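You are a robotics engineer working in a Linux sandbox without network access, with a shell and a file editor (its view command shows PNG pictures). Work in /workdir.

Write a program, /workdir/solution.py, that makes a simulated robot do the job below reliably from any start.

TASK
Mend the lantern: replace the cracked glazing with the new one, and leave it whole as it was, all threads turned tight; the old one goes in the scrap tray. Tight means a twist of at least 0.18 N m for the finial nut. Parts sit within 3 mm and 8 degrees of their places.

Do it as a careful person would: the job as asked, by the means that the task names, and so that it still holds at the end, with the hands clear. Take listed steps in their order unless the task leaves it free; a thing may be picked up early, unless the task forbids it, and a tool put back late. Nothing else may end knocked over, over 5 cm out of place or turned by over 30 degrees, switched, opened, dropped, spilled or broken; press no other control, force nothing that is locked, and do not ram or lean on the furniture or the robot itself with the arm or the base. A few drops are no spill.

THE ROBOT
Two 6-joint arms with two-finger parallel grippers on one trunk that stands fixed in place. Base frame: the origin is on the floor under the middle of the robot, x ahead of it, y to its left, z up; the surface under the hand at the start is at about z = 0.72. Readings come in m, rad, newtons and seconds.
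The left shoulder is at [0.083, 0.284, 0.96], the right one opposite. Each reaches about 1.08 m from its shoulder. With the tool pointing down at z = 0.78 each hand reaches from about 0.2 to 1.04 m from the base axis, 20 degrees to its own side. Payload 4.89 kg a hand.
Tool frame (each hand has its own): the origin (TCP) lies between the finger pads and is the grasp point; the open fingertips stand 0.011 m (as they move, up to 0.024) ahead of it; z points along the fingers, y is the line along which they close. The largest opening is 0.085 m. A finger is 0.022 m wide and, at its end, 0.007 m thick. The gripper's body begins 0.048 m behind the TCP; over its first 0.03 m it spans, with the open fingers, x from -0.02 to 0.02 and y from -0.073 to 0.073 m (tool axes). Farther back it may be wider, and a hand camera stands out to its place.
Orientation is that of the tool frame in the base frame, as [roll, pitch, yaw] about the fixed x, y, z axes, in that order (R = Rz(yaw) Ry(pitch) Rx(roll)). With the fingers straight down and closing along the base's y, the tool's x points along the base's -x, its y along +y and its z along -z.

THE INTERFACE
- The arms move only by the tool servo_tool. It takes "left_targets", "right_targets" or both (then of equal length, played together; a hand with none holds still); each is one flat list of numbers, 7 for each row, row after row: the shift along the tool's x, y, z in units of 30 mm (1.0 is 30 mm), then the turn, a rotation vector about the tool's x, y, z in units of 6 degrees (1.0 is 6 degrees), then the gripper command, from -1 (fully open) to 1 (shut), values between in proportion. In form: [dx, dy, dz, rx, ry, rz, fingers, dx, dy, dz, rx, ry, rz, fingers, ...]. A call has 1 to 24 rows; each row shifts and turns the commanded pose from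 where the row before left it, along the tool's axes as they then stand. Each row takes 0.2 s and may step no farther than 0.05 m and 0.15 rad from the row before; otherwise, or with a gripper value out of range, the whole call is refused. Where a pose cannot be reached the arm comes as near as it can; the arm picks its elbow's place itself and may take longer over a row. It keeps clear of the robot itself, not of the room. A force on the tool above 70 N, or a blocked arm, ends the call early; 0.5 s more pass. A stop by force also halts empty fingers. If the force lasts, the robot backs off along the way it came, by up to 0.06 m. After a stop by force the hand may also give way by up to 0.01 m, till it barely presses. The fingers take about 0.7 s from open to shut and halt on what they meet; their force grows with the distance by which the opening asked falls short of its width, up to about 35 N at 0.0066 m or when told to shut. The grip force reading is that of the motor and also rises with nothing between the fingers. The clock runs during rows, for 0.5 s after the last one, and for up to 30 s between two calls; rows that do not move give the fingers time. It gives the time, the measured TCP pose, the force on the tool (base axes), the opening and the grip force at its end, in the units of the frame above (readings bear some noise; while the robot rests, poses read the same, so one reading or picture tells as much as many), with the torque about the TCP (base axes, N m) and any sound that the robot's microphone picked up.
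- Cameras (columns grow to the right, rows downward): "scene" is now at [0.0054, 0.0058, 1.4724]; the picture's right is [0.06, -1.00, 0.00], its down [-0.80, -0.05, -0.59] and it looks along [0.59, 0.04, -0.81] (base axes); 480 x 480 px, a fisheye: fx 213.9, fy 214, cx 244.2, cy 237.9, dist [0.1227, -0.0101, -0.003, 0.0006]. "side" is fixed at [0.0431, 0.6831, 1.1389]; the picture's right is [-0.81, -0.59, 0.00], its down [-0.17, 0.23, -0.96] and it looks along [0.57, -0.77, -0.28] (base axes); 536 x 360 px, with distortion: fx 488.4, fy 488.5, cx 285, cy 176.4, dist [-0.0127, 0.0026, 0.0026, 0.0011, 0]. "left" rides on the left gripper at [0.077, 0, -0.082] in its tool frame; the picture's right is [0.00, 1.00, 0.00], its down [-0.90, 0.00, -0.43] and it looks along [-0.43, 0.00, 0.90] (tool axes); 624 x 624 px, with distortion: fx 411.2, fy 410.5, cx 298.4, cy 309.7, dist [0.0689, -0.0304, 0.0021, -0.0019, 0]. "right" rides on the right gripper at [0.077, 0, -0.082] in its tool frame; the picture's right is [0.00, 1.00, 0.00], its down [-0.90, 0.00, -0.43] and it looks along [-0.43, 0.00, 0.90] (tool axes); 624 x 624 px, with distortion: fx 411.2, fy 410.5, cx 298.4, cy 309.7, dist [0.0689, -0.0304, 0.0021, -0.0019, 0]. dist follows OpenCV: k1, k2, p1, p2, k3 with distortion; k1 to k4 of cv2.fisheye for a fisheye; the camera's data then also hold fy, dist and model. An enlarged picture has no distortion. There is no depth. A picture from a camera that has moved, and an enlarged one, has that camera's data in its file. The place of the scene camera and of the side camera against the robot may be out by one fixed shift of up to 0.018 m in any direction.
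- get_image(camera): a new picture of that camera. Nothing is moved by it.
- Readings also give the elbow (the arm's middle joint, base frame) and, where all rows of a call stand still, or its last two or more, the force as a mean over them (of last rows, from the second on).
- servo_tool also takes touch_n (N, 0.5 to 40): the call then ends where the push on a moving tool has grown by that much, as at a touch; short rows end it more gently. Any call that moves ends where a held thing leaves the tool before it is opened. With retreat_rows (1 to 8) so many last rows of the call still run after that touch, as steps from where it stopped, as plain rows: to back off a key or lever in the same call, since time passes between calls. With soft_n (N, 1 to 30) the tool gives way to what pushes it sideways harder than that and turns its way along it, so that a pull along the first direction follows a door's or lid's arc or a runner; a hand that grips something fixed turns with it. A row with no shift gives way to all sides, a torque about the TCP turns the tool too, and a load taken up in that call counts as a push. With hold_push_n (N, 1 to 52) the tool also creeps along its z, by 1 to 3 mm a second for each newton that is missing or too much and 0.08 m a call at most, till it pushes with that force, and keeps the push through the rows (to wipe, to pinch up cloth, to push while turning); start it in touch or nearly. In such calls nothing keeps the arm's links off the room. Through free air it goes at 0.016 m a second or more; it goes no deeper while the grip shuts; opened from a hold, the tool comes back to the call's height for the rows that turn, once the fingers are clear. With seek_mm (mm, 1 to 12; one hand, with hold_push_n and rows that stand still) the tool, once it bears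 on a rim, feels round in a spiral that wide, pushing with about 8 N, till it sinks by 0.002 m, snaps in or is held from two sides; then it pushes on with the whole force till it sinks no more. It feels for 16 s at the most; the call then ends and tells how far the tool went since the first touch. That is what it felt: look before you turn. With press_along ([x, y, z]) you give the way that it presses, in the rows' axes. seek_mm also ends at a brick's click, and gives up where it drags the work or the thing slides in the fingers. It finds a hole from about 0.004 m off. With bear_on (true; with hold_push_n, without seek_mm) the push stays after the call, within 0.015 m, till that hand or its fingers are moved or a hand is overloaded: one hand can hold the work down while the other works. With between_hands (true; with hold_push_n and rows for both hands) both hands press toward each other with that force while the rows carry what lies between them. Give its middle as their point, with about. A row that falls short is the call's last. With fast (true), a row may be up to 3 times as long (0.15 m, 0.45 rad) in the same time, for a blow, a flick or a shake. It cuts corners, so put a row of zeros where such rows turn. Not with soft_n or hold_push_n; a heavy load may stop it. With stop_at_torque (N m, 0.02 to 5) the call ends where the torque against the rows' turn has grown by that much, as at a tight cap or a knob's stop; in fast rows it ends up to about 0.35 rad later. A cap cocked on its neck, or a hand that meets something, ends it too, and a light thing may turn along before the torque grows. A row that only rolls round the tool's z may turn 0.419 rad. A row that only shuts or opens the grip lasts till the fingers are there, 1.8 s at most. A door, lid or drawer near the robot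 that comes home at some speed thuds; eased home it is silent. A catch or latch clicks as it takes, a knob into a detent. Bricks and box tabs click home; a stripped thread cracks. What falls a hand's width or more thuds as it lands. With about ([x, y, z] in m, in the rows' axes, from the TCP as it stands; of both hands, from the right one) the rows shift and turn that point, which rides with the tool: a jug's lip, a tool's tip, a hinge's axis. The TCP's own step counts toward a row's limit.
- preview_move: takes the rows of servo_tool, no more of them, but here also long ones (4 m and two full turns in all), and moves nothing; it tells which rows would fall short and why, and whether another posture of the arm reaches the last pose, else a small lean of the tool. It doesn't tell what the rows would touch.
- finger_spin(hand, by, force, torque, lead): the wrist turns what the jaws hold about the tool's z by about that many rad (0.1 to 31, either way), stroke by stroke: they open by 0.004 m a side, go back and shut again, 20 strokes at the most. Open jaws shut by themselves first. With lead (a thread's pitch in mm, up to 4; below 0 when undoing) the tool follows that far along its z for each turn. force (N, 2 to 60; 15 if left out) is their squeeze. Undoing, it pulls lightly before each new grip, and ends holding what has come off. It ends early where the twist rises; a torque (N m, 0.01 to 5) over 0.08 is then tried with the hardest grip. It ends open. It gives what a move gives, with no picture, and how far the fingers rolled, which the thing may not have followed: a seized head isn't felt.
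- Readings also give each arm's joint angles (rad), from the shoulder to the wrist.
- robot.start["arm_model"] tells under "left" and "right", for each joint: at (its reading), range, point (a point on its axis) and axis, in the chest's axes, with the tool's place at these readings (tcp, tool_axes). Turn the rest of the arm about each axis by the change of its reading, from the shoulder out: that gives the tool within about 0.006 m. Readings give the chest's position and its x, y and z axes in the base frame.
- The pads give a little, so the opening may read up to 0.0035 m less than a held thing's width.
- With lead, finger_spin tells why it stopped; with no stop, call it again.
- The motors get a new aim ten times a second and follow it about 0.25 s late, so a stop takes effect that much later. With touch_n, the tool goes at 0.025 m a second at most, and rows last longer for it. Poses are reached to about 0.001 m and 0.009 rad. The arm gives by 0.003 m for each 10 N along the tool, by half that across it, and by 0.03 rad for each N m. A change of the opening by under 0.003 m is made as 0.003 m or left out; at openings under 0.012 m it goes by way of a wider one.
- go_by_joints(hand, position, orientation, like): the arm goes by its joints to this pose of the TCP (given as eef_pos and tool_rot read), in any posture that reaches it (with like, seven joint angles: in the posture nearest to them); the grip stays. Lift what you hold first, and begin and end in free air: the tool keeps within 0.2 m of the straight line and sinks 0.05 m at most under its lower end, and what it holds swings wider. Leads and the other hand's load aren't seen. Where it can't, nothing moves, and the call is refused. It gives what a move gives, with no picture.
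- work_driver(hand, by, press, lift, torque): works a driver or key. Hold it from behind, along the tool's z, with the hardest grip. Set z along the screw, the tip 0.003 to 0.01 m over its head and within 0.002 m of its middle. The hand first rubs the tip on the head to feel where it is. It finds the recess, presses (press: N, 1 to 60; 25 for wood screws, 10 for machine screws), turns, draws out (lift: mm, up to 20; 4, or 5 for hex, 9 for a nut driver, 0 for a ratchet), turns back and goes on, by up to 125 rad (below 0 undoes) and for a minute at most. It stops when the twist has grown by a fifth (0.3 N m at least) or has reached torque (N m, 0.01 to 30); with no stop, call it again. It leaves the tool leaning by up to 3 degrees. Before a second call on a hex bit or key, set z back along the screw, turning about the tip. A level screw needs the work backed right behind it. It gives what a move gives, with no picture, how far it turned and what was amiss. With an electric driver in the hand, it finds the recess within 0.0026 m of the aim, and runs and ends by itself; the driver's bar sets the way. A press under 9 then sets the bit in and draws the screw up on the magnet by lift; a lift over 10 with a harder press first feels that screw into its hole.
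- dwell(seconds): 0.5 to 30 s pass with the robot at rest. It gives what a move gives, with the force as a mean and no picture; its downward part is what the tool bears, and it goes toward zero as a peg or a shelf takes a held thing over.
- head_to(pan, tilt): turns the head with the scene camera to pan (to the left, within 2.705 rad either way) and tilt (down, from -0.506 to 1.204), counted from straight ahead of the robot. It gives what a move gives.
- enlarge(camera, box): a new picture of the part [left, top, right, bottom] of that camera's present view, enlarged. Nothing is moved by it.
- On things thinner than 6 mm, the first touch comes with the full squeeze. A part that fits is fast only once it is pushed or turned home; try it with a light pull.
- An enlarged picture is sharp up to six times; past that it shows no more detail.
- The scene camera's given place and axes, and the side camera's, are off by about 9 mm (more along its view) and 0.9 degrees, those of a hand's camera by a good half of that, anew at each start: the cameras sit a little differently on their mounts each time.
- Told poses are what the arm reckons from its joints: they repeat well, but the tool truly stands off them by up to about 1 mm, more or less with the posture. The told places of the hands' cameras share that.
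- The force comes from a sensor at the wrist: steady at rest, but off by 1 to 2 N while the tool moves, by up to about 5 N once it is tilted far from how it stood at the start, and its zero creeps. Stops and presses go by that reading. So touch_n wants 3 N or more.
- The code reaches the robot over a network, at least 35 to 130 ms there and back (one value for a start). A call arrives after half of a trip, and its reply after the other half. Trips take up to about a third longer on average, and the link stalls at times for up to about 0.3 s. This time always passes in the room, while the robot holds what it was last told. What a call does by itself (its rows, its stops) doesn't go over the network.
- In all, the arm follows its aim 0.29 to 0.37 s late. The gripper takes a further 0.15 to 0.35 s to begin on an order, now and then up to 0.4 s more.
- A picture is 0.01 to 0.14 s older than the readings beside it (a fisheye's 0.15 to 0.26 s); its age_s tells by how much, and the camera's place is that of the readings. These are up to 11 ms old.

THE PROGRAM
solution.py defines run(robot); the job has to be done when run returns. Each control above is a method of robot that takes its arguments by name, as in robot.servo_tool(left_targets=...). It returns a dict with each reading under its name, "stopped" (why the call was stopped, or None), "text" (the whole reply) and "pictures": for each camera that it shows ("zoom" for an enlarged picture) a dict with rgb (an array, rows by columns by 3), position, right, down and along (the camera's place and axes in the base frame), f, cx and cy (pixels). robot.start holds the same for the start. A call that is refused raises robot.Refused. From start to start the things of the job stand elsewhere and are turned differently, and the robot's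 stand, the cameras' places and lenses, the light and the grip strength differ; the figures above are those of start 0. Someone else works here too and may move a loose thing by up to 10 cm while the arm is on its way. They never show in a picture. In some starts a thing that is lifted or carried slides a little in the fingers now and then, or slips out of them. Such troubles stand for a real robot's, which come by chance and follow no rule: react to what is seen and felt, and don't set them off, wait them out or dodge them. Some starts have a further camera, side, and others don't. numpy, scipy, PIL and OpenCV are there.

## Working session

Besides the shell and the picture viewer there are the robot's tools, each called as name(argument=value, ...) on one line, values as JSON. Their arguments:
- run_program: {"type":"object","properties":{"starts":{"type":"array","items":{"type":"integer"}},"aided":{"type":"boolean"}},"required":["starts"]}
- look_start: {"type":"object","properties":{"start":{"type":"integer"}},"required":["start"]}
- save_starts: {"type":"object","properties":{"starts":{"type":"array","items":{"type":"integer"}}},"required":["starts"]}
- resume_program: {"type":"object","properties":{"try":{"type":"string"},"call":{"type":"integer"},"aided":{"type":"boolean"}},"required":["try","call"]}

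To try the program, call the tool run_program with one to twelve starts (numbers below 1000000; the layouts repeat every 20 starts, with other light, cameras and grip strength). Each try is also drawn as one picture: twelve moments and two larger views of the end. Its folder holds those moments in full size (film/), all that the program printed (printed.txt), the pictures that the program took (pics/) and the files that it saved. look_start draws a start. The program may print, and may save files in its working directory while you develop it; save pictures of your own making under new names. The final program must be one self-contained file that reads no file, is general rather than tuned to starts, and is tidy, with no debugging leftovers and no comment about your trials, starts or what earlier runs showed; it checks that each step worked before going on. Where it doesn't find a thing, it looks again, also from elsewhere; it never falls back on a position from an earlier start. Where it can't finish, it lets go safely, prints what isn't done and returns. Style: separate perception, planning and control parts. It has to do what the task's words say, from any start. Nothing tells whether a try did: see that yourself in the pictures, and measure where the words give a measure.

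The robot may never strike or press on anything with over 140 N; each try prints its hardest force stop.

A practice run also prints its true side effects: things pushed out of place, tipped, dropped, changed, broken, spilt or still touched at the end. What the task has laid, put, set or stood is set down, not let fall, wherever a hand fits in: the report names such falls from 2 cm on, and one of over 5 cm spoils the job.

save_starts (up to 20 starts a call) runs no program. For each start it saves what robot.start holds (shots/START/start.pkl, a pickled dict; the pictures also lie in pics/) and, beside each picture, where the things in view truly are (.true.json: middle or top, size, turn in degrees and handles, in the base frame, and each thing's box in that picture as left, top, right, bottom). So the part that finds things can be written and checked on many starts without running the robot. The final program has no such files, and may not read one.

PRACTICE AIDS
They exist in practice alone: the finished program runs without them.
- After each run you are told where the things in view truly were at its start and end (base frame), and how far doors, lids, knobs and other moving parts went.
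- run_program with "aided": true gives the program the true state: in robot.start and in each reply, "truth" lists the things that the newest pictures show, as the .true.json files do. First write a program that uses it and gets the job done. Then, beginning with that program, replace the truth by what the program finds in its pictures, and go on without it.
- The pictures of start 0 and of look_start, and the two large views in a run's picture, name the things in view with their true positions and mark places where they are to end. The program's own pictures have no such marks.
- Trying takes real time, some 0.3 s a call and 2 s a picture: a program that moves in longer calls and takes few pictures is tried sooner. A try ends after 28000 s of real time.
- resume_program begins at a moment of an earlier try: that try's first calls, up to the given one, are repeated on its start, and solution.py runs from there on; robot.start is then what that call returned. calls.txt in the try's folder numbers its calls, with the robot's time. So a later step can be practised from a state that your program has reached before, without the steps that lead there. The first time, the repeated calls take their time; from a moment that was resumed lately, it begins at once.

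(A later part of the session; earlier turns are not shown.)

```bash
cd /workdir; cat src/2_perception.py
```

```text
# ==================================================================================================
# Perception: colours tell where to look, edges tell how a thing stands
# ==================================================================================================

Matches = namedtuple("Matches", "points normals pixels weights")
GOOD_FIT, SURE_FIT = 0.55, 0.75

# How far a fit may stray from its first guess: three shifts and three turns along the base axes.
STANDING = (0.005, 0.005, 0.003, 0.002, 0.002, 0.05)
LOOSE = (0.005, 0.005, 0.005, 0.05, 0.05, 0.1)
SNUG = (0.001, 0.001, 0.001, 0.02, 0.02, 0.05)


class Fit(namedtuple("Fit", "pose quality")):
    """A pose with the share of the shape's outline that lies on edges of the picture."""

    def pose_if_good(self):
        return self.pose if self.quality > GOOD_FIT else None


class View:
    """A picture without distortion, with its camera and, for a hand camera, the hand in it."""

    def __init__(self, picture, mount_error=Pose(), tool=None, opening=0.0):
        self.rgb, self.focal = picture["rgb"], picture["f"]
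        self.centre = np.array([picture["cx"], picture["cy"]])
        self.size = np.array(self.rgb.shape[1::-1])
        axes = np.array([picture["right"], picture["down"], picture["along"]]).T
        self.told = Pose(picture["position"], Rotation.from_matrix(axes).as_matrix())
        self.camera = self.told @ mount_error
        self.tones = cv2.GaussianBlur(np.log(self.rgb.astype(np.float32) + 25), (0, 0), 0.8)
        self.hand = np.zeros((0, 4, 3))
        if tool is not None:
            quads = tool(np.concatenate([CUBE.quads * half + middle
                                         for middle, half in gripper_boxes(opening)]))
            toward = np.einsum("ij,ij->i", normals_of(quads), self.camera.p - quads[:, 0]) > 0
            self.hand = quads[toward]

    def project(self, points, camera=None):
        camera = camera or self.camera
        local = (points - camera.p) @ camera.R
        return self.centre + self.focal * local[..., :2] / np.maximum(local[..., 2:], 1e-3)

    def on_level(self, pixels, height):
        """Where the rays of these pixels meet a level plane."""
        flat = (np.atleast_2d(pixels) - self.centre) / self.focal
        rays = np.column_stack([flat, np.ones(len(flat))]) @ self.camera.R.T
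        return self.camera.p + rays * (height - self.camera.p[2]) / np.minimum(rays[:, 2:], -0.05)

    def colour(self, name):
        """The mask of a colour, judged against the greys of the picture."""
        tones = np.log(cv2.GaussianBlur(self.rgb.astype(np.float32), (0, 0), 1.2) + 10)
        warm, yellow = tones[..., 0] - tones[..., 1], tones[..., 1] - tones[..., 2]
        bright = tones[..., 1] > np.percentile(tones[..., 1], 60)
        grey = bright & (np.hypot(warm, yellow) < 0.4) & (warm + yellow > -0.1)
        if grey.any():
            warm, yellow = warm - np.median(warm[grey]), yellow - np.median(yellow[grey])
        masks = {"blue": warm + yellow < -0.25,
                 "brass": (yellow > 0.42) & (warm < 0.62 * yellow),
                 "red": (warm > 0.6) & (yellow < 0.4 * warm)}
        return masks[name].astype(np.uint8)

    def brass_of(self, placed):
        """The mask of the pixels that the brass of these (shape, pose) pairs takes up."""
        mask = np.zeros(self.rgb.shape[:2], np.uint8)
        for shape, pose in placed:
            quads = shape.quads[abs(shape.quads[..., :2]).max((1, 2)) < BRASS_RADIUS]
            for quad in np.clip(self.project(pose(quads)), -9999, 9999):
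                cv2.fillConvexPoly(mask, np.round(quad).astype(np.int32), 1)
        return cv2.dilate(mask, np.ones((7, 7), np.uint8))

    def hidden(self, points, quads):
        """Which points lie behind one of these faces."""
        quads, rays = quads - self.camera.p, points - self.camera.p
        walls = np.cross(quads, np.roll(quads, -1, 1))
        within = (rays @ walls.reshape(-1, 3).T <= 1e-15).reshape(len(rays), len(quads), 4).all(2)
        normals = normals_of(quads)
        behind = np.einsum("ij,ij->i", normals, quads[:, 0]) - rays @ normals.T > 2e-4
        return (within & behind).any(1)

    def outline(self, shape, pose, others, spacing=7):
        """Points on the edges of a shape that show, and the edges' normals in the picture."""
        front = shape.facing(pose.inverse()(self.camera.p))
        one, other = front[shape.edges[:, 2]], front[shape.edges[:, 3]]
        edges = shape.edges[(one != other) | (one & other & (shape.edges[:, 4] > 0))]
        ends = self.project(pose(shape.vertices))
        lengths = shape.lengths(ends, edges)
        points, edge = shape.along(edges, np.minimum(lengths / spacing, 60))
        runs = (ends[edges[edge, 1]] - ends[edges[edge, 0]]) / lengths[edge, None]
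        points = pose(points)
        pixels = self.project(points)
        shown = ((pixels > 4) & (pixels < self.size - 5)).all(1)
        screens = [where(what.quads[what.facing(where.inverse()(self.camera.p))])
                   for what, where in [(shape, pose), *others]]
        shown[shown] = ~self.hidden(points[shown], np.concatenate([self.hand, *screens]))
        return points[shown], runs[shown, ::-1] * [1, -1]

    def match(self, points, normals, reach):
        """For each outline point the likeliest edge of the picture within so many pixels."""
        pixels, steps = self.project(points), np.arange(-reach - 2, reach + 3)
        across = steps[None, :, None, None] * normals[:, None, None]
        along = np.array([-2.5, 0, 2.5])[:, None] * (normals[:, ::-1] * [1, -1])[:, None, None]
        grid = (pixels[:, None, None] + across + along).reshape(len(points), -1, 2)
        samples = cv2.remap(self.tones, grid.astype(np.float32), None, cv2.INTER_LINEAR,
                            borderMode=cv2.BORDER_REPLICATE)
        profiles = samples.reshape(len(points), len(steps), 3, 3).mean(2)
        slope = np.linalg.norm(profiles[:, 2:] - profiles[:, :-2], axis=2)
        before, here, after, steps = slope[:, :-2], slope[:, 1:-1], slope[:, 2:], steps[2:-2]
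        merit = ((here >= before) & (here > after)) * here / (here + 0.15)
        best = np.arange(len(points)), (merit * np.exp(-(steps / reach) ** 2)).argmax(1)
        bend = np.minimum(before[best] - 2 * here[best] + after[best], -1e-6)
        offsets = steps[best[1]] + np.clip(0.5 * (before[best] - after[best]) / bend, -0.5, 0.5)
        weights = (merit[best] > 0) * np.clip((here[best] - 0.03) / 0.12, 0, 1)
        return Matches(points, normals, pixels + offsets[:, None] * normals, weights)

    def edge_field(self, blur):
        """The edges' strength and (doubled) direction, blurred, and the field's pixel size."""
        cell = max(1, int(blur / 1.5))
        tones = cv2.resize(self.tones, None, fx=1 / cell, fy=1 / cell, interpolation=cv2.INTER_AREA)
        dx, dy = (cv2.Sobel(tones, cv2.CV_32F, *order, scale=0.25) for order in ((1, 0), (0, 1)))
        xx, yy, xy = (dx * dx).sum(2), (dy * dy).sum(2), (dx * dy).sum(2)
        field = np.dstack([xx - yy, 2 * xy]) / (xx + yy + 0.04)[..., None]
        return cv2.GaussianBlur(field, (0, 0), 0.6 * blur / cell), cell


def search(view, shape, guesses, span, step, others):
    """The guessed poses, each at its best shift within the span, the likeliest first."""
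    blur = 0.7 * step * view.focal / np.linalg.norm(guesses[0].p - view.camera.p)
    field, cell = view.edge_field(max(blur, 1.0))
    ranges = [step * np.arange(-round(limit / step), round(limit / step) + 1) for limit in span]
    shifts = np.stack(np.meshgrid(*ranges), -1).reshape(-1, 3)
    ranking = []
    for guess in guesses:
        points, normals = view.outline(shape, guess, others, spacing=10)
        if len(points) < 8:
            continue
        points, normals = points[::len(points) // 120 + 1], normals[::len(points) // 120 + 1]
        doubled = np.column_stack([normals[:, 0] ** 2 - normals[:, 1] ** 2, 2 * normals.prod(1)])
        pixels = (view.project(points + shifts[:, None]) + 0.5) / cell - 0.5
        found = cv2.remap(field, pixels.astype(np.float32), None, cv2.INTER_LINEAR)
        scores = found.reshape(len(shifts), -1) @ doubled.ravel() / len(points)
        ranking.append((scores.max(), guess.shifted(shifts[scores.argmax()])))
    return [pose for _, pose in sorted(ranking, key=lambda entry: -entry[0])]


def refine(view, shape, pose, slack, others):
    """Pull a pose onto the picture's edges."""
    stiffness, moved = np.array(slack) ** -2.0, np.zeros(6)
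    for reach in (10, 7, 5, 3, 2, 2):
        points, normals = view.outline(shape, pose, others)
        if len(points) < 15:
            return Fit(pose, 0.0)
        matches, pixels = view.match(points, normals, reach), view.project(points)
        errors = ((matches.pixels - pixels) * normals).sum(1)
        motions = [unit[:3] + np.cross(unit[3:], points - pose.p) for unit in np.eye(6)]
        slopes = np.column_stack([((view.project(points + 1e-5 * motion) - pixels) * normals).sum(1)
                                  for motion in motions]) * 1e5
        change = np.zeros(6)
        for _ in range(6):
            trust = matches.weights / (1 + ((errors - slopes @ change) / (0.3 * reach)) ** 2) ** 2 / 4
            change = np.linalg.solve(slopes.T @ (slopes * trust[:, None]) + np.diag(stiffness),
                                     slopes.T @ (trust * errors) - stiffness * moved)
        pose, moved = pose.nudged(change), moved + change
    return Fit(pose, np.mean(matches.weights * (abs(errors - slopes @ change) < 1.2)))


def best_fit(fits):
    return max(fits, key=lambda fit: fit.quality, default=Fit(None, 0.0))


def fit_shape(view, shape, guesses, span, step, slack, others=(), keep=3):
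    """The best fit of a shape near any of the guessed poses; others may hide parts of it."""
    ranking = search(view, shape, guesses, span, step, others)
    return best_fit(refine(view, shape, pose, slack, others) for pose in ranking[:keep])


def calibrate(views, shape, guess):
    """The error of a hand camera's told mount and a shape's pose, from views of that shape."""
    evidence = []
    for view in views:
        fit = fit_shape(view, shape, [guess], (0.016,) * 3, 0.002, (0.005,) * 3 + (0.02,) * 3)
        if fit.quality > GOOD_FIT:
            matches = view.match(*view.outline(shape, fit.pose, ()), 2)
            evidence.append((view, fit.pose.inverse()(matches.points), matches))
    if len(evidence) < len(views) - 1:
        raise Trouble("the lantern did not show well enough to calibrate the camera")

    def errors(changes):
        mount_error, pose = Pose().nudged(changes[:6]), guess.nudged(changes[6:])
        misses = [((view.project(pose(points), view.told @ mount_error) - matches.pixels)
                   * matches.normals).sum(1) * matches.weights for view, points, matches in evidence]
        return np.concatenate([*misses, tipping(pose.axis)[:2] / 0.001])

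    changes = least_squares(errors, np.zeros(12), loss="soft_l1", f_scale=0.5, x_scale=0.01).x
    if np.median(abs(errors(changes))) > 1.0:
        raise Trouble("the views of the lantern do not agree")
    return Pose().nudged(changes[:6]), guess.nudged(changes[6:]).levelled()


def blobs(mask, gap):
    """The outlines of a mask's patches, the largest first; gaps of so many pixels are closed."""
    closed = cv2.morphologyEx(mask, cv2.MORPH_CLOSE, np.ones((gap, gap), np.uint8))
    outlines, _ = cv2.findContours(closed, cv2.RETR_EXTERNAL, cv2.CHAIN_APPROX_SIMPLE)
    return sorted((cv2.convexHull(line) for line in outlines), key=cv2.contourArea, reverse=True)


def rectangle(view, hull, height):
    """The level rectangle that an outline shows, as its pose and half its size."""
    rim = view.on_level(hull[:, 0], height)[:, :2].astype(np.float32)
    corners = cv2.boxPoints(cv2.minAreaRect(rim)).astype(float)
    ahead, aside = sorted(np.diff(corners[:3], axis=0), key=lambda side: abs(side[1]))
    yaw = wrap(np.arctan2(ahead[1], ahead[0]), np.pi)
    return Pose([*corners.mean(0), height], turn(yaw * Z)), np.linalg.norm([ahead, aside], axis=1) / 2


def find_mat(view, height):
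    """The blue mat that the work lies on, as its pose and half its size, or None."""
    work = view.colour("brass") | view.colour("red")
    for hull in blobs(view.colour("blue"), 5)[:4]:
        inside = cv2.fillConvexPoly(np.zeros_like(work), hull, 1)
        whole = (hull > 0).all() and (hull < view.size - 1).all()
        if whole and inside.sum() > 0.01 * inside.size and work[inside > 0].mean() > 0.01:
            return rectangle(view, hull, height)
    return None


def find_tray(view, floor, known):
    """The pose of the red tray, or None. Brass is left out because it mirrors the red."""
    for hull in blobs(view.colour("red") & (1 - view.brass_of(known)), 5)[:2]:
        pose, half = rectangle(view, hull, floor + TRAY_SHAPE.depth())
        if abs(2 * half - TRAY_WIDTH).max() < 0.02:
            return pose
    return None


def find_brass(view, height, known):
    """Places at a height that show brass for which no known thing accounts."""
    hulls = blobs(view.colour("brass") & (1 - view.brass_of(known)), 9)
    return [view.on_level((hull.min(0) + hull.max(0)) / 2, height)[0]
            for hull in hulls if cv2.contourArea(hull) > 25]


def follow(view, thing, shape, pose, others):
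    """Fit a thing that should still be about where it was."""
    if thing is FOOT:
        guesses, slack = [pose.levelled().spun(angle) for angle in (-0.06, 0, 0.06)], STANDING
    else:
        guesses, slack = [pose.spun(angle) for angle in (-0.17, 0, 0.17)], LOOSE
    return fit_shape(view, shape, guesses, (0.012, 0.012, 0.006), 0.002, slack, others)


def attitudes(thing, lean, step):
    """Orientations of a thing with its axis at this lean, about a step apart."""
    ways = max(1, round(2 * np.pi * np.sin(lean) / step))
    spins = max(1, round(thing.period / step))
    for way, spin in itertools.product(range(ways), range(spins)):
        hinge = turn(2 * np.pi * way / ways * Z) @ X
        yield turn(lean * hinge) @ turn(thing.period * spin / spins * Z)


def recognise(view, thing, shape, place, others):
    """Fit a thing that stands upright within a few centimetres of a place."""
    guesses = [Pose(place, R) for R in attitudes(thing, 0, 0.13)]
    span = (0.045, 0.045, 0.012) if thing is FOOT else (0.03, 0.03, 0.009)
    rough = search(view, shape, guesses, span, 0.003, others)[:3]
    return best_fit(follow(view, thing, shape, pose, others) for pose in rough)


def fallen_guesses(thing, spot, floor, view):
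    """Poses of a part that rests on this floor on the ray to a spot, in groups of one lean."""
    for lean in np.radians(np.arange(0, 91 if thing.reversible else 181, 15)):
        yield [Pose(view.on_level(view.project(spot), floor + thing.shape.depth(R))[0], R)
               for R in attitudes(thing, lean, 0.26)]


def perched_guesses(thing, seat):
    """Poses of a part that is on its seat or above it, in groups of one lean and height."""
    for lean, height in itertools.product(np.radians([0, 15, 30]), (0.006, 0.024, 0.042)):
        yield [Pose(seat + height * Z, R) for R in attitudes(thing, lean, 0.26)]


def recognise_tipped(views, thing, guesses_for, others):
    """Fit a part that may lean or lie. What one view suggests is judged by all of them."""
    jogs = [np.r_[0, 0, 0, jog] for jog in itertools.product((-0.09, 0, 0.09), repeat=3)]
    suggestions = []
    for view in views:
        rough = [pose for group in guesses_for(view)
                 for pose in search(view, thing.shape, group, (0.018, 0.018, 0.009), 0.003, others)[:2]]
        fits = [fit_shape(view, thing.shape, [pose.nudged(jog) for jog in jogs], (0.006,) * 3,
                          0.0015, LOOSE, others, keep=1) for pose in rough]
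        suggestions += sorted(fits, key=lambda fit: -fit.quality)[:3]
    return best_fit(agreement(views, thing.shape, fit.pose, others)
                    for fit in suggestions if fit.pose)


def agreement(views, shape, pose, others):
    """Fit a pose to one view after the other, twice over, and rate it by the second round."""
    fits = [Fit(pose, 0.0)]
    for view in 2 * views:
        fit = fit_shape(view, shape, [fits[-1].pose], (0.003,) * 3, 0.001, SNUG, others)
        fits.append(fit if fit.pose else Fit(fits[-1].pose, 0.0))
    return Fit(fits[-1].pose, np.mean([fit.quality for fit in fits[-len(views):]]))


class HandCamera:
    """The camera on one arm. Until it is calibrated its mount is taken as told."""

    def __init__(self, robot, arm):
        self.robot, self.arm = robot, arm
        self.mount_error, self.calibrated = Pose(), False
        self.whole = View(robot.get_image(camera=arm.side)["pictures"][arm.side])
        self.mount = arm.tool.inverse() @ self.whole.told

    def look(self, at=None, radius=0.0):
        """A view of all that the camera sees, or enlarged round a point."""
        box = np.r_[0, 0, self.whole.size]
        if at is not None:
            camera = self.arm.tool @ self.mount @ self.mount_error
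            half = self.whole.focal * radius / max(camera.inverse()(at)[2], 0.05)
            half = np.clip(half, self.whole.size.min() / 12, self.whole.size.min() / 2)
            middle = np.clip(self.whole.project(at, camera), half, self.whole.size - half)
            box = np.r_[middle - half, middle + half]
        reply = self.robot.enlarge(camera=self.arm.side, box=[int(edge) for edge in box])
        return View(reply["pictures"]["zoom"], self.mount_error, self.arm.tool, self.arm.opening)

    def measure_hold(self, thing, expected):
        """The pose of a held thing in the tool frame, or None. It may have slid or pivoted."""
        tool = self.arm.tool
        view = self.look(tool(expected.p), thing.shape.radius + 0.018)
        for pivots, slide in (((0,), 0.008), (np.arange(-0.6, 0.61, 0.1), 0.018)):
            guesses = [tool @ Pose(expected.p, turn(pivot * Y) @ expected.R).spun(spin)
                       for pivot in pivots for spin in (0, thing.period / 2)]
            fit = fit_shape(view, thing.shape, guesses, (slide, slide, slide), slide / 8, LOOSE)
            if fit.quality > GOOD_FIT:
                return tool.inverse() @ fit.pose
        return None


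def scene_view(robot, pan, tilt):
    """The middle of the scene camera's view with the head turned so."""
    robot.head_to(pan=pan, tilt=tilt)
    robot.dwell(seconds=0.5)
    return View(robot.enlarge(camera="scene", box=[125, 120, 365, 360])["pictures"]["zoom"])
```

```bash
cd /workdir; cat src/3_planning.py
```

```text
# ==================================================================================================
# Planning: what stands where, and which grips and places are clear
# ==================================================================================================

# The thing's pose in the tool frame, the opening on it, and whether it is held from its top.
Grip = namedtuple("Grip", "hold width usual")

FINGER_PLAY = 0.016         # how much wider than a thing the fingers stand round it
APPROACH = 0.045            # how far the hand comes in and goes out along its axis
STEEPEST_PICK, STEEPEST_PLACE = np.radians(45), np.radians(68)
WRIST_RADIUS = 0.06
ARM_LENGTH = 0.815          # from an arm's base to the end of its forearm
TABLE_HALF_WIDTH = 0.63


class Bench:
    """The mat, the things whose poses are known, and the parts that sit on the foot."""

    def __init__(self, mat, mat_half):
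        self.mat, self.mat_half = mat, mat_half
        self.poses, self.lost, self.blocked = {}, {}, []
        self.stack = (OLD_GLAZING, ROOF, NUT)

    @property
    def floor(self):
        return self.mat.p[2]

    def floor_at(self, points):
        on_mat = (abs(self.mat.inverse()(points)[..., :2]) < self.mat_half).all(-1)
        return self.floor - MAT_THICKNESS * ~on_mat

    def travel_height(self, thing, grip):
        """The TCP height at which the hand, empty or holding a thing so, passes over the lantern."""
        if thing is None:
            return self.floor + 0.225
        top = self.floor + np.ptp(self.shape_of(FOOT).vertices[:, 2])
        return top + 0.016 + np.linalg.norm(grip.hold.p) + thing.shape.radius

    def shape_of(self, thing):
        return lantern_shape(self.stack) if thing is FOOT else thing.shape

    def seat_of(self, thing):
        return self.poses[FOOT] @ Pose(thing.seat * Z)

    def scrap_place(self):
        return self.poses[TRAY].shifted((TRAY_FLOOR + GLAZING_SHAPE.depth() - TRAY_SHAPE.depth()) * Z)

    def pose_of(self, thing):
        return self.seat_of(thing) if thing in self.stack else self.poses[thing]

    def forget(self, thing):
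        self.poses.pop(thing, None)
        self.stack = tuple(part for part in self.stack if part is not thing)

    def placed(self, but=None):
        """The (shape, pose) pairs of the known things, save one."""
        stack = tuple(part for part in self.stack if part is not but)
        return [(lantern_shape(stack) if thing is FOOT else thing.shape, pose)
                for thing, pose in self.poses.items() if thing is not but]

    def on_thread(self, pose):
        """Whether a nut at this pose stands on the lantern's post."""
        off = self.seat_of(NUT).inverse() @ pose
        return np.linalg.norm(off.p[:2]) < 0.006 and abs(off.p[2]) < 0.015 and off.lean < 0.3

    def in_tray(self, point):
        local = self.poses[TRAY].inverse()(point)
        return abs(local[:2]).max() < 0.04 and local[2] < 0.03

    def is_seated(self, thing):
        """Whether a part was last seen on its seat. The nut may be turned in any way."""
        seat = self.seat_of(thing)
        off = seat.inverse() @ nearest_alike(thing, self.poses[thing], seat)
        twisted = thing is not NUT and abs(off.yaw) > 0.06
        return np.linalg.norm(off.p) < 0.002 and off.lean < 0.06 and not twisted

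    def behind_mat(self, point):
        return self.mat.inverse()(point)[0] > self.mat_half[0] + 0.06

    def may_hold(self, point):
        """Whether parts are to be sought here. The leaflet behind the mat only pictures them."""
        ahead, aside, _ = self.mat.inverse()(point)
        on_leaflet = self.behind_mat(point) and abs(aside) < 0.3
        return not on_leaflet and abs(ahead) < 0.42 and abs(aside) < TABLE_HALF_WIDTH

    def leaflet(self):
        """Points on the leaflet, which leans back behind the mat."""
        return self.mat([(self.mat_half[0] + 0.03 + 0.36 * z, y, z)
                         for z in np.arange(0, 0.27, 0.015) for y in np.arange(-0.27, 0.28, 0.01)])

    def viewpoints(self, near):
        """Hand poses for a wide look, beginning over a point and going round the mat."""
        yield hand_pose([near[0] - 0.04, near[1], self.floor + 0.34])
        for ahead, aside, yaw in ((-0.06, 0, 0), (-0.03, -0.2, -0.9), (-0.03, 0.2, 0.9),
                                  (-0.25, 0, 0), (-0.03, 0.1, -1.6), (-0.03, -0.1, 1.6)):
            yield hand_pose(self.mat([ahead, aside, 0.37]), yaw)

    def side_views(self, spot):
        """Hand poses that see a spot from three sides."""
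        for yaw in (0, -1.6, 1.6):
            yield hand_pose(spot - 0.06 * turn(yaw * Z) @ X, yaw).at_height(self.floor + 0.25)


def alike(thing, pose):
    """All the poses in which a thing looks as it does in this one."""
    ends = [pose, pose @ Pose(R=FINGERS_DOWN)] if thing.reversible else [pose]
    return [end.spun(k * thing.period) for end in ends for k in range(thing.folds)]


def nearest_alike(thing, pose, model):
    """The one of them that is turned most like the model."""
    return max(alike(thing, pose), key=lambda other: np.trace(other.R.T @ model.R))


def settled(thing, pose):
    """A pose without a fit's noise: plumb if it is nearly so, and a lying nut on one of its flats."""
    if np.sin(pose.lean) < 0.05:
        return pose.levelled()
    if thing is NUT and np.sin(pose.lean) > 0.5:
        return pose.spun(wrap(np.arctan2(pose.R[2, 1], pose.R[2, 0]), NUT.period))
    return pose


def heading(tool):
    """The hand's turn about the vertical; at zero its camera is on the robot's side."""
    return Pose(R=tool.R @ FINGERS_DOWN).yaw


def slant(tool):
    """How far the fingers point away from straight down."""
    return np.pi - tool.lean


def usual_grips(thing):
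    """The grips along a thing's axis and across its flats."""
    holds = alike(thing, Pose(thing.hold * Z, FINGERS_DOWN))
    return [Grip(hold, thing.width, True) for hold in holds]


def odd_grips(thing, pose):
    """Grips on the waist of a thing at this pose from all round, each with a figure of merit."""
    for spin, pitch in itertools.product(np.radians(np.arange(0, 360, 30)),
                                         np.radians(np.arange(-180, 180, 7.5))):
        orientation = turn(pitch * Y) @ FINGERS_DOWN @ turn(spin * Z)
        if slant(Pose(R=pose.R @ orientation.T)) > STEEPEST_PICK:
            continue
        width = thing.width / np.cos(wrap(spin, thing.period))
        for across, depth in itertools.product((-0.004, 0, 0.004), (0.005, 0.007, 0.009, 0.012)):
            waist = Pose([across, 0, finger_tip(width) - depth], orientation)
            merit = 0.6 * depth - 0.3 * abs(across) - 0.1 * (width - thing.width)
            yield Grip(waist.backed(thing.waist), width, False), merit


@functools.lru_cache(None)
def rests(thing):
    """The (lean, pose) pairs in which a thing may be left on a floor at the origin, best first.

    From a lean of up to 30 degrees it rights itself; else it goes on a flat or stays on its head.
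    """
    return [(lean, pose.at_height(thing.shape.depth(pose.R)))
            for lean in np.radians([0, 10, 20, 30, 90, 180])
            for pose in alike(thing, Pose(R=turn(lean * X)))]


def best_rest(thing, grip):
    """The most upright rest that leaves the hand clear of the floor in this grip, or None."""
    tool = grip.hold.inverse()
    corners = tool(hand_corners(grip.width))
    for lean, group in itertools.groupby(rests(thing), key=lambda rest: rest[0]):
        pose = min((pose for _, pose in group), key=lambda pose: pose.R[2] @ tool.axis)
        if slant(pose @ tool) < STEEPEST_PLACE and pose(corners)[:, 2].min() > 0.0005:
            return lean, pose
    return None


def ranked(options):
    """Of (merit, option) pairs the options, the best first."""
    return [option for _, option in sorted(options, key=lambda pair: -pair[0])]


class Planner:
    """Ranks the grips and places for one thing and one arm by the room that they leave."""

    def __init__(self, bench, thing, arm_base):
        self.bench, self.thing, self.arm_base = bench, thing, arm_base
        self.things = np.concatenate([pose(shape.points) for shape, pose in bench.placed(but=thing)]
                                     + [np.reshape(bench.blocked, (-1, 3))])
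        self.obstacles = np.concatenate([self.things, bench.leaflet()])

    def room(self, tool, width):
        """How far hand and wrist stay from all else, at a pose and drawn back from it."""
        boxes, rooms = hand_boxes(width + FINGER_PLAY), []
        for pose in (tool, tool.backed(APPROACH)):
            points = pose.inverse()(self.obstacles)
            points = points[abs(points[:, :2]).max(1) < 0.13]
            wrist = wrist_points(pose, self.arm_base)
            _, aside, height = self.bench.mat.inverse()(wrist).T
            rooms += [(abs(points[:, None] - boxes[:, 0]) - boxes[:, 1]).max(2).min(initial=1),
                      cdist(wrist, self.obstacles).min() - WRIST_RADIUS,
                      min(height.min(), TABLE_HALF_WIDTH - abs(aside).max()) - WRIST_RADIUS,
                      ARM_LENGTH - np.linalg.norm(wrist[2] - self.arm_base)]
        return min(rooms)

    def merit(self, pose, grip):
        """How well the hand stands with the thing at a pose; None where it has no room."""
        tool = pose @ grip.hold.inverse()
        if slant(tool) > STEEPEST_PLACE + 0.1:
            return None
        room = self.room(tool, grip.width)
        if room < -0.001:
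            return None
        return min(room, 0.012) + 0.1 * min(room, 0.04) - 0.003 * (abs(heading(tool)) + slant(tool))

    def clears_floor(self, pose, grip):
        """Whether the hand stays above what the thing lies on, and above the mat beside it."""
        corners = (pose @ grip.hold.inverse())(hand_corners(grip.width))
        vertices = pose(self.thing.shape.vertices)
        lowest = vertices[vertices[:, 2].argmin()]
        step = np.maximum(self.bench.floor_at(corners) - self.bench.floor_at(lowest), 0)
        return (corners[:, 2] - step).min() > lowest[2] + 0.0007

    def plain_grips(self, pose):
        """The usual grips that can be had on the thing at this pose."""
        grips = [grip for grip in usual_grips(self.thing)
                 if slant(pose @ grip.hold.inverse()) < 0.5 and self.clears_floor(pose, grip)]
        merits = [self.merit(pose, grip) for grip in grips]
        return ranked(pair for pair in zip(merits, grips) if pair[0] is not None)

    def righting_grips(self, pose):
        """Other grips, first those from which the thing can be stood most upright."""
        options = []
        for grip, firmness in odd_grips(self.thing, pose):
            rest = best_rest(self.thing, grip) if self.clears_floor(pose, grip) else None
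            merit = self.merit(pose, grip) if rest else None
            if merit is not None:
                lean, hand_slant = rest[0], slant(rest[1] @ grip.hold.inverse())
                effort = 0.006 * lean + 0.004 * lean ** 2 + 0.004 * hand_slant ** 2
                options.append((firmness + 0.5 * merit - effort, grip))
        return ranked(options)

    def turns(self, pose, grip):
        """The poses alike to this one that the hand can bring the thing to."""
        options = [(self.merit(option, grip), option) for option in alike(self.thing, pose)]
        return ranked(pair for pair in options if pair[0] is not None)

    def free_spots(self):
        """Clear spots on the mat and on the table before it, each with a figure of merit."""
        bench = self.bench
        ahead, aside = bench.mat_half
        local = np.stack(np.meshgrid(np.arange(ahead - 0.06, -ahead - 0.08, -0.02),
                                     np.arange(-aside, aside, 0.02), [0]), -1).reshape(-1, 3)
        spots = bench.mat(local)
        spots[:, 2] = bench.floor_at(spots)
        to_things = cdist(spots[:, :2], self.things[:, :2]).min(1)
        to_rim = abs((abs(local[:, :2]) - bench.mat_half).max(1))
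        to_arm = np.linalg.norm((spots - self.arm_base)[:, :2], axis=1)
        gap = np.minimum(np.minimum(to_things, to_rim + 0.01), 0.06)
        merits = gap - 0.03 * to_arm - 1.3 * (bench.floor - spots[:, 2])
        return list(zip(merits[gap > 0.048], spots[gap > 0.048]))

    def places(self, grip):
        """Poses at which the thing can be left from this grip."""
        rest = best_rest(self.thing, grip)
        if rest is None:
            return []
        options = []
        for (spot_merit, spot), yaw in itertools.product(self.free_spots(), range(0, 360, 30)):
            pose = Pose(spot, turn(np.radians(yaw) * Z) @ self.bench.mat.R) @ rest[1]
            merit = self.merit(pose, grip)
            if merit is not None:
                options.append((spot_merit + merit, pose))
        return ranked(options)


def calibration_poses(lantern):
    """Hand poses that see the lantern from several sides."""
    for yaw in (0, -1.6, 1.6):
        yield hand_pose(lantern + 0.155 * Z, yaw)
    for tilt in (0.35 * X, -0.35 * X, -0.3 * Y):
        yield hand_pose(lantern + 0.175 * turn(tilt) @ Z, 0, tilt)
```

```bash
cd /workdir; cat src/4_control.py
```

```text
# ==================================================================================================
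# Control: moving an arm, gripping, pressing and turning
# ==================================================================================================

SHUT = 1.0
ROW_SHIFT, ROW_TURN, ROWS_PER_CALL = 0.03, np.radians(6), 24
REST = {"left": hand_pose([0.33, 0.68, 1.1], 0.5), "right": hand_pose([0.42, -0.42, 1.1])}


class Arm:
    """One arm. The rows that it is sent are steps from the commanded pose, so that is kept here."""

    def __init__(self, robot, side):
        self.robot, self.side, self.reply = robot, side, robot.start
        self.base = np.add(robot.start["chest position"], robot.start["arm_model"][side]["point"][0])
        self.aim, self.fingers = self.tool, -1.0
        self.thing, self.grip = None, None

    def reading(self, name):
        return np.array(self.reply[f"{self.side}_{name}"])

    @property
    def tool(self):
        return Pose(self.reading("eef_pos"),
                    Rotation.from_euler("xyz", self.reading("tool_rot")).as_matrix())

    @property
    def opening(self):
        return float(self.reading("width"))

    @property
    def held_pose(self):
        return self.tool @ self.grip.hold

    @property
    def neutral_heading(self):
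        """The heading at which the wrist's last joint is in the middle of its range."""
        return self.reading("joint angles")[0] * (1 if self.side == "right" else -1)

    def wrist_angle(self, tool):
        return wrap(heading(tool) - self.neutral_heading)

    def row(self, shift=np.zeros(3), rotation=np.zeros(3)):
        return [*(shift / ROW_SHIFT), *(rotation / ROW_TURN), self.fingers]

    def rows_to(self, goal, step, turn_step=0.14):
        """Rows along a straight line to a pose, turning the way that the wrist has room for."""
        ends = [np.r_[pose.p, self.neutral_heading + self.wrist_angle(pose), tipping(-pose.axis)]
                for pose in (self.aim, goal)]
        way = ends[1] - ends[0]
        count = max(np.linalg.norm(way[:3]) / step, (abs(way[3]) + np.linalg.norm(way[4:])) / turn_step)
        poses = [hand_pose(at[:3], at[3], at[4:]) for at in np.linspace(*ends, int(count) + 2)]
        steps = [before.inverse() @ after for before, after in zip(poses, poses[1:])]
        return [self.row(one.p, turn_vector(one.R)) for one in steps]

    def targets(self, rows):
        return {f"{self.side}_targets": [float(number) for row in rows for number in row]}

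    def reaches(self, goal):
        reply = self.robot.preview_move(**self.targets(self.rows_to(goal, 0.1, 0.5)))
        return "every row is in reach" in reply["text"]

    def play(self, rows, goal=None, **options):
        """Run rows that lead to the goal. Tells whether they were stopped on the way."""
        for first in range(0, len(rows), ROWS_PER_CALL):
            self.reply = self.robot.servo_tool(**self.targets(rows[first:first + ROWS_PER_CALL]),
                                               **options)
            stopped = bool(self.reply["stopped"])
            if stopped:
                break
        self.aim = self.tool if stopped or goal is None else goal
        if self.thing and self.opening < self.thing.width - 0.004:
            self.reply = self.robot.dwell(seconds=1.5)
            if self.opening < 0.005:
                thing, self.thing = self.thing, None
                raise Dropped(thing)
        return stopped

    def probe(self, goal, step, force):
        """Move toward a pose till a touch of this force. Tells whether there was one."""
        return self.play(self.rows_to(goal, step), goal, touch_n=force)

    def move(self, goal, step=0.04):
        """Move through free air, and once more if the goal was missed."""
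        for slack in (0.0018, 0.005):
            if self.play(self.rows_to(goal, step) + [self.row()], goal):
                raise Trouble(f"the {self.side} arm was stopped on its way")
            miss = self.tool.inverse() @ goal
            if np.linalg.norm(miss.p) < slack and np.linalg.norm(turn_vector(miss.R)) < 8 * slack:
                return
            self.aim = self.tool
        raise Trouble(f"the {self.side} arm fell short of its goal")

    def strain(self, height):
        """Raise or lower the commanded pose a little, whether or not the hand can follow."""
        goal = self.aim.shifted(height * Z)
        self.play(self.rows_to(goal, 0.001) + [self.row()], goal)

    def rise(self, height):
        if self.aim.p[2] < height - 0.001:
            self.move(self.aim.at_height(height), 0.02)

    def travel(self, goal, height):
        """Up to a height that clears everything, across, and down to the goal."""
        self.rise(height)
        over = goal.at_height(max(height, goal.p[2]))
        if not self.reaches(over):
            raise Trouble(f"a place is out of the {self.side} arm's reach")
        self.move(over, 0.025 if self.thing else 0.04)
        if goal.p[2] < height:
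            self.move(goal, 0.02)

    def aim_for(self, pose):
        """The command that brings the held thing to a pose, allowing for the arm's present lag."""
        return pose @ self.held_pose.inverse() @ self.aim

    def open(self, opening):
        self.thing, self.fingers = None, max(1 - 2 * opening / WIDEST_OPENING, -1.0)
        self.play([self.row()], self.aim)

    def shut(self, width):
        """Shut the fingers. Tells whether they met something of about this width."""
        self.fingers = SHUT
        self.play([self.row()], self.aim)
        return abs(self.opening - width) < 0.003

    def feel_in(self):
        """Press the held part down and feel round for the way in."""
        self.play([self.row()] * 4, hold_push_n=10, seek_mm=4)

    def roll(self, angle, step=0.41, **options):
        """Turn about the tool's axis, clockwise from above for a positive angle."""
        count = int(np.ceil(abs(angle) / step))
        rows = [self.row(rotation=angle / count * Z)] * count
        return self.play(rows, self.aim.spun(angle), **options)

    def wind_to(self, wrist_angle):
        """Roll till the wrist's last joint is this far from the middle of its range."""
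        return self.roll(self.wrist_angle(self.aim) - wrist_angle)

    def rest_reading(self, name, count=1):
        """The mean of a few readings taken at rest."""
        readings = []
        for _ in range(count):
            self.reply = self.robot.dwell(seconds=0.5)
            readings.append(self.reading(name))
        return np.mean(readings, 0)


class NutDriver:
    """Turns the nut in strokes of the wrist; the hand stands round the nut, open, on its axis."""

    STROKE = 10 * NUT.period
    LEAD = THREAD_PITCH * STROKE / (2 * np.pi)
    OPENING = NUT.width + 0.016
    SNUG, TIGHT, ENOUGH = 0.1, 0.3, 0.23

    def __init__(self, arm):
        self.arm = arm

    def grip_for_stroke(self, way):
        """Let go, wind back as far as the flats allow and grip; way is 1 to do up, -1 to undo."""
        arm = self.arm
        arm.open(self.OPENING)
        start = way * self.STROKE / 2
        arm.wind_to(start + wrap(arm.wrist_angle(arm.aim) - start, NUT.period))
        if not arm.shut(NUT.width):
            raise Trouble("the fingers missed the nut")

    def comes_free(self):
        """Pull lightly. If the thread still holds the nut, go back down."""
        arm = self.arm
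        before = arm.rest_reading("mean force")[2]
        arm.strain(0.003)
        if before - arm.rest_reading("mean force")[2] < 3.5:
            return True
        arm.strain(-0.003)
        return False

    def undo(self, height):
        """Take off the nut, which stands this high over its seat; the hand ends holding it."""
        arm = self.arm
        for _ in range(14):
            self.grip_for_stroke(-1)
            arm.strain(self.LEAD / 2)
            if arm.roll(-self.STROKE):
                raise Trouble("the hand was stopped while undoing the nut")
            arm.strain(self.LEAD / 2)
            height += self.LEAD
            if height > THREAD_LENGTH - 0.0005 and self.comes_free():
                return
        raise Trouble("the nut does not come off")

    def run_down(self, height):
        """Do up the nut, which stands this high over its seat, till it is snug."""
        arm = self.arm
        for _ in range(14):
            self.grip_for_stroke(1)
            arm.strain(-self.LEAD)
            height -= self.LEAD
            if arm.roll(self.STROKE, 0.41 if height > 0.0012 else 0.1, stop_at_torque=self.SNUG):
                return
        raise Trouble("the nut does not take the thread")

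    def tighten(self):
        """Turn on in small steps. Gives the greatest twist that the nut stood."""
        arm, readings, twist = self.arm, [], 0.0
        arm.open(self.OPENING)
        if arm.wrist_angle(arm.aim) < -1.0:
            arm.roll(-4 * NUT.period)
        zero = arm.rest_reading("torque", 4)[2]
        if not arm.shut(NUT.width):
            raise Trouble("the fingers missed the nut")
        across_flats = arm.opening
        for _ in range(30):
            arm.roll(0.05, 0.025)
            readings.append(arm.reading("torque")[2] - zero)
            twist = max(twist, sum(readings[-2:]) / 2)
            slipping = arm.opening > across_flats + 0.0006
            if twist > (self.ENOUGH if slipping else self.TIGHT):
                break
        arm.open(self.OPENING)
        return twist
```

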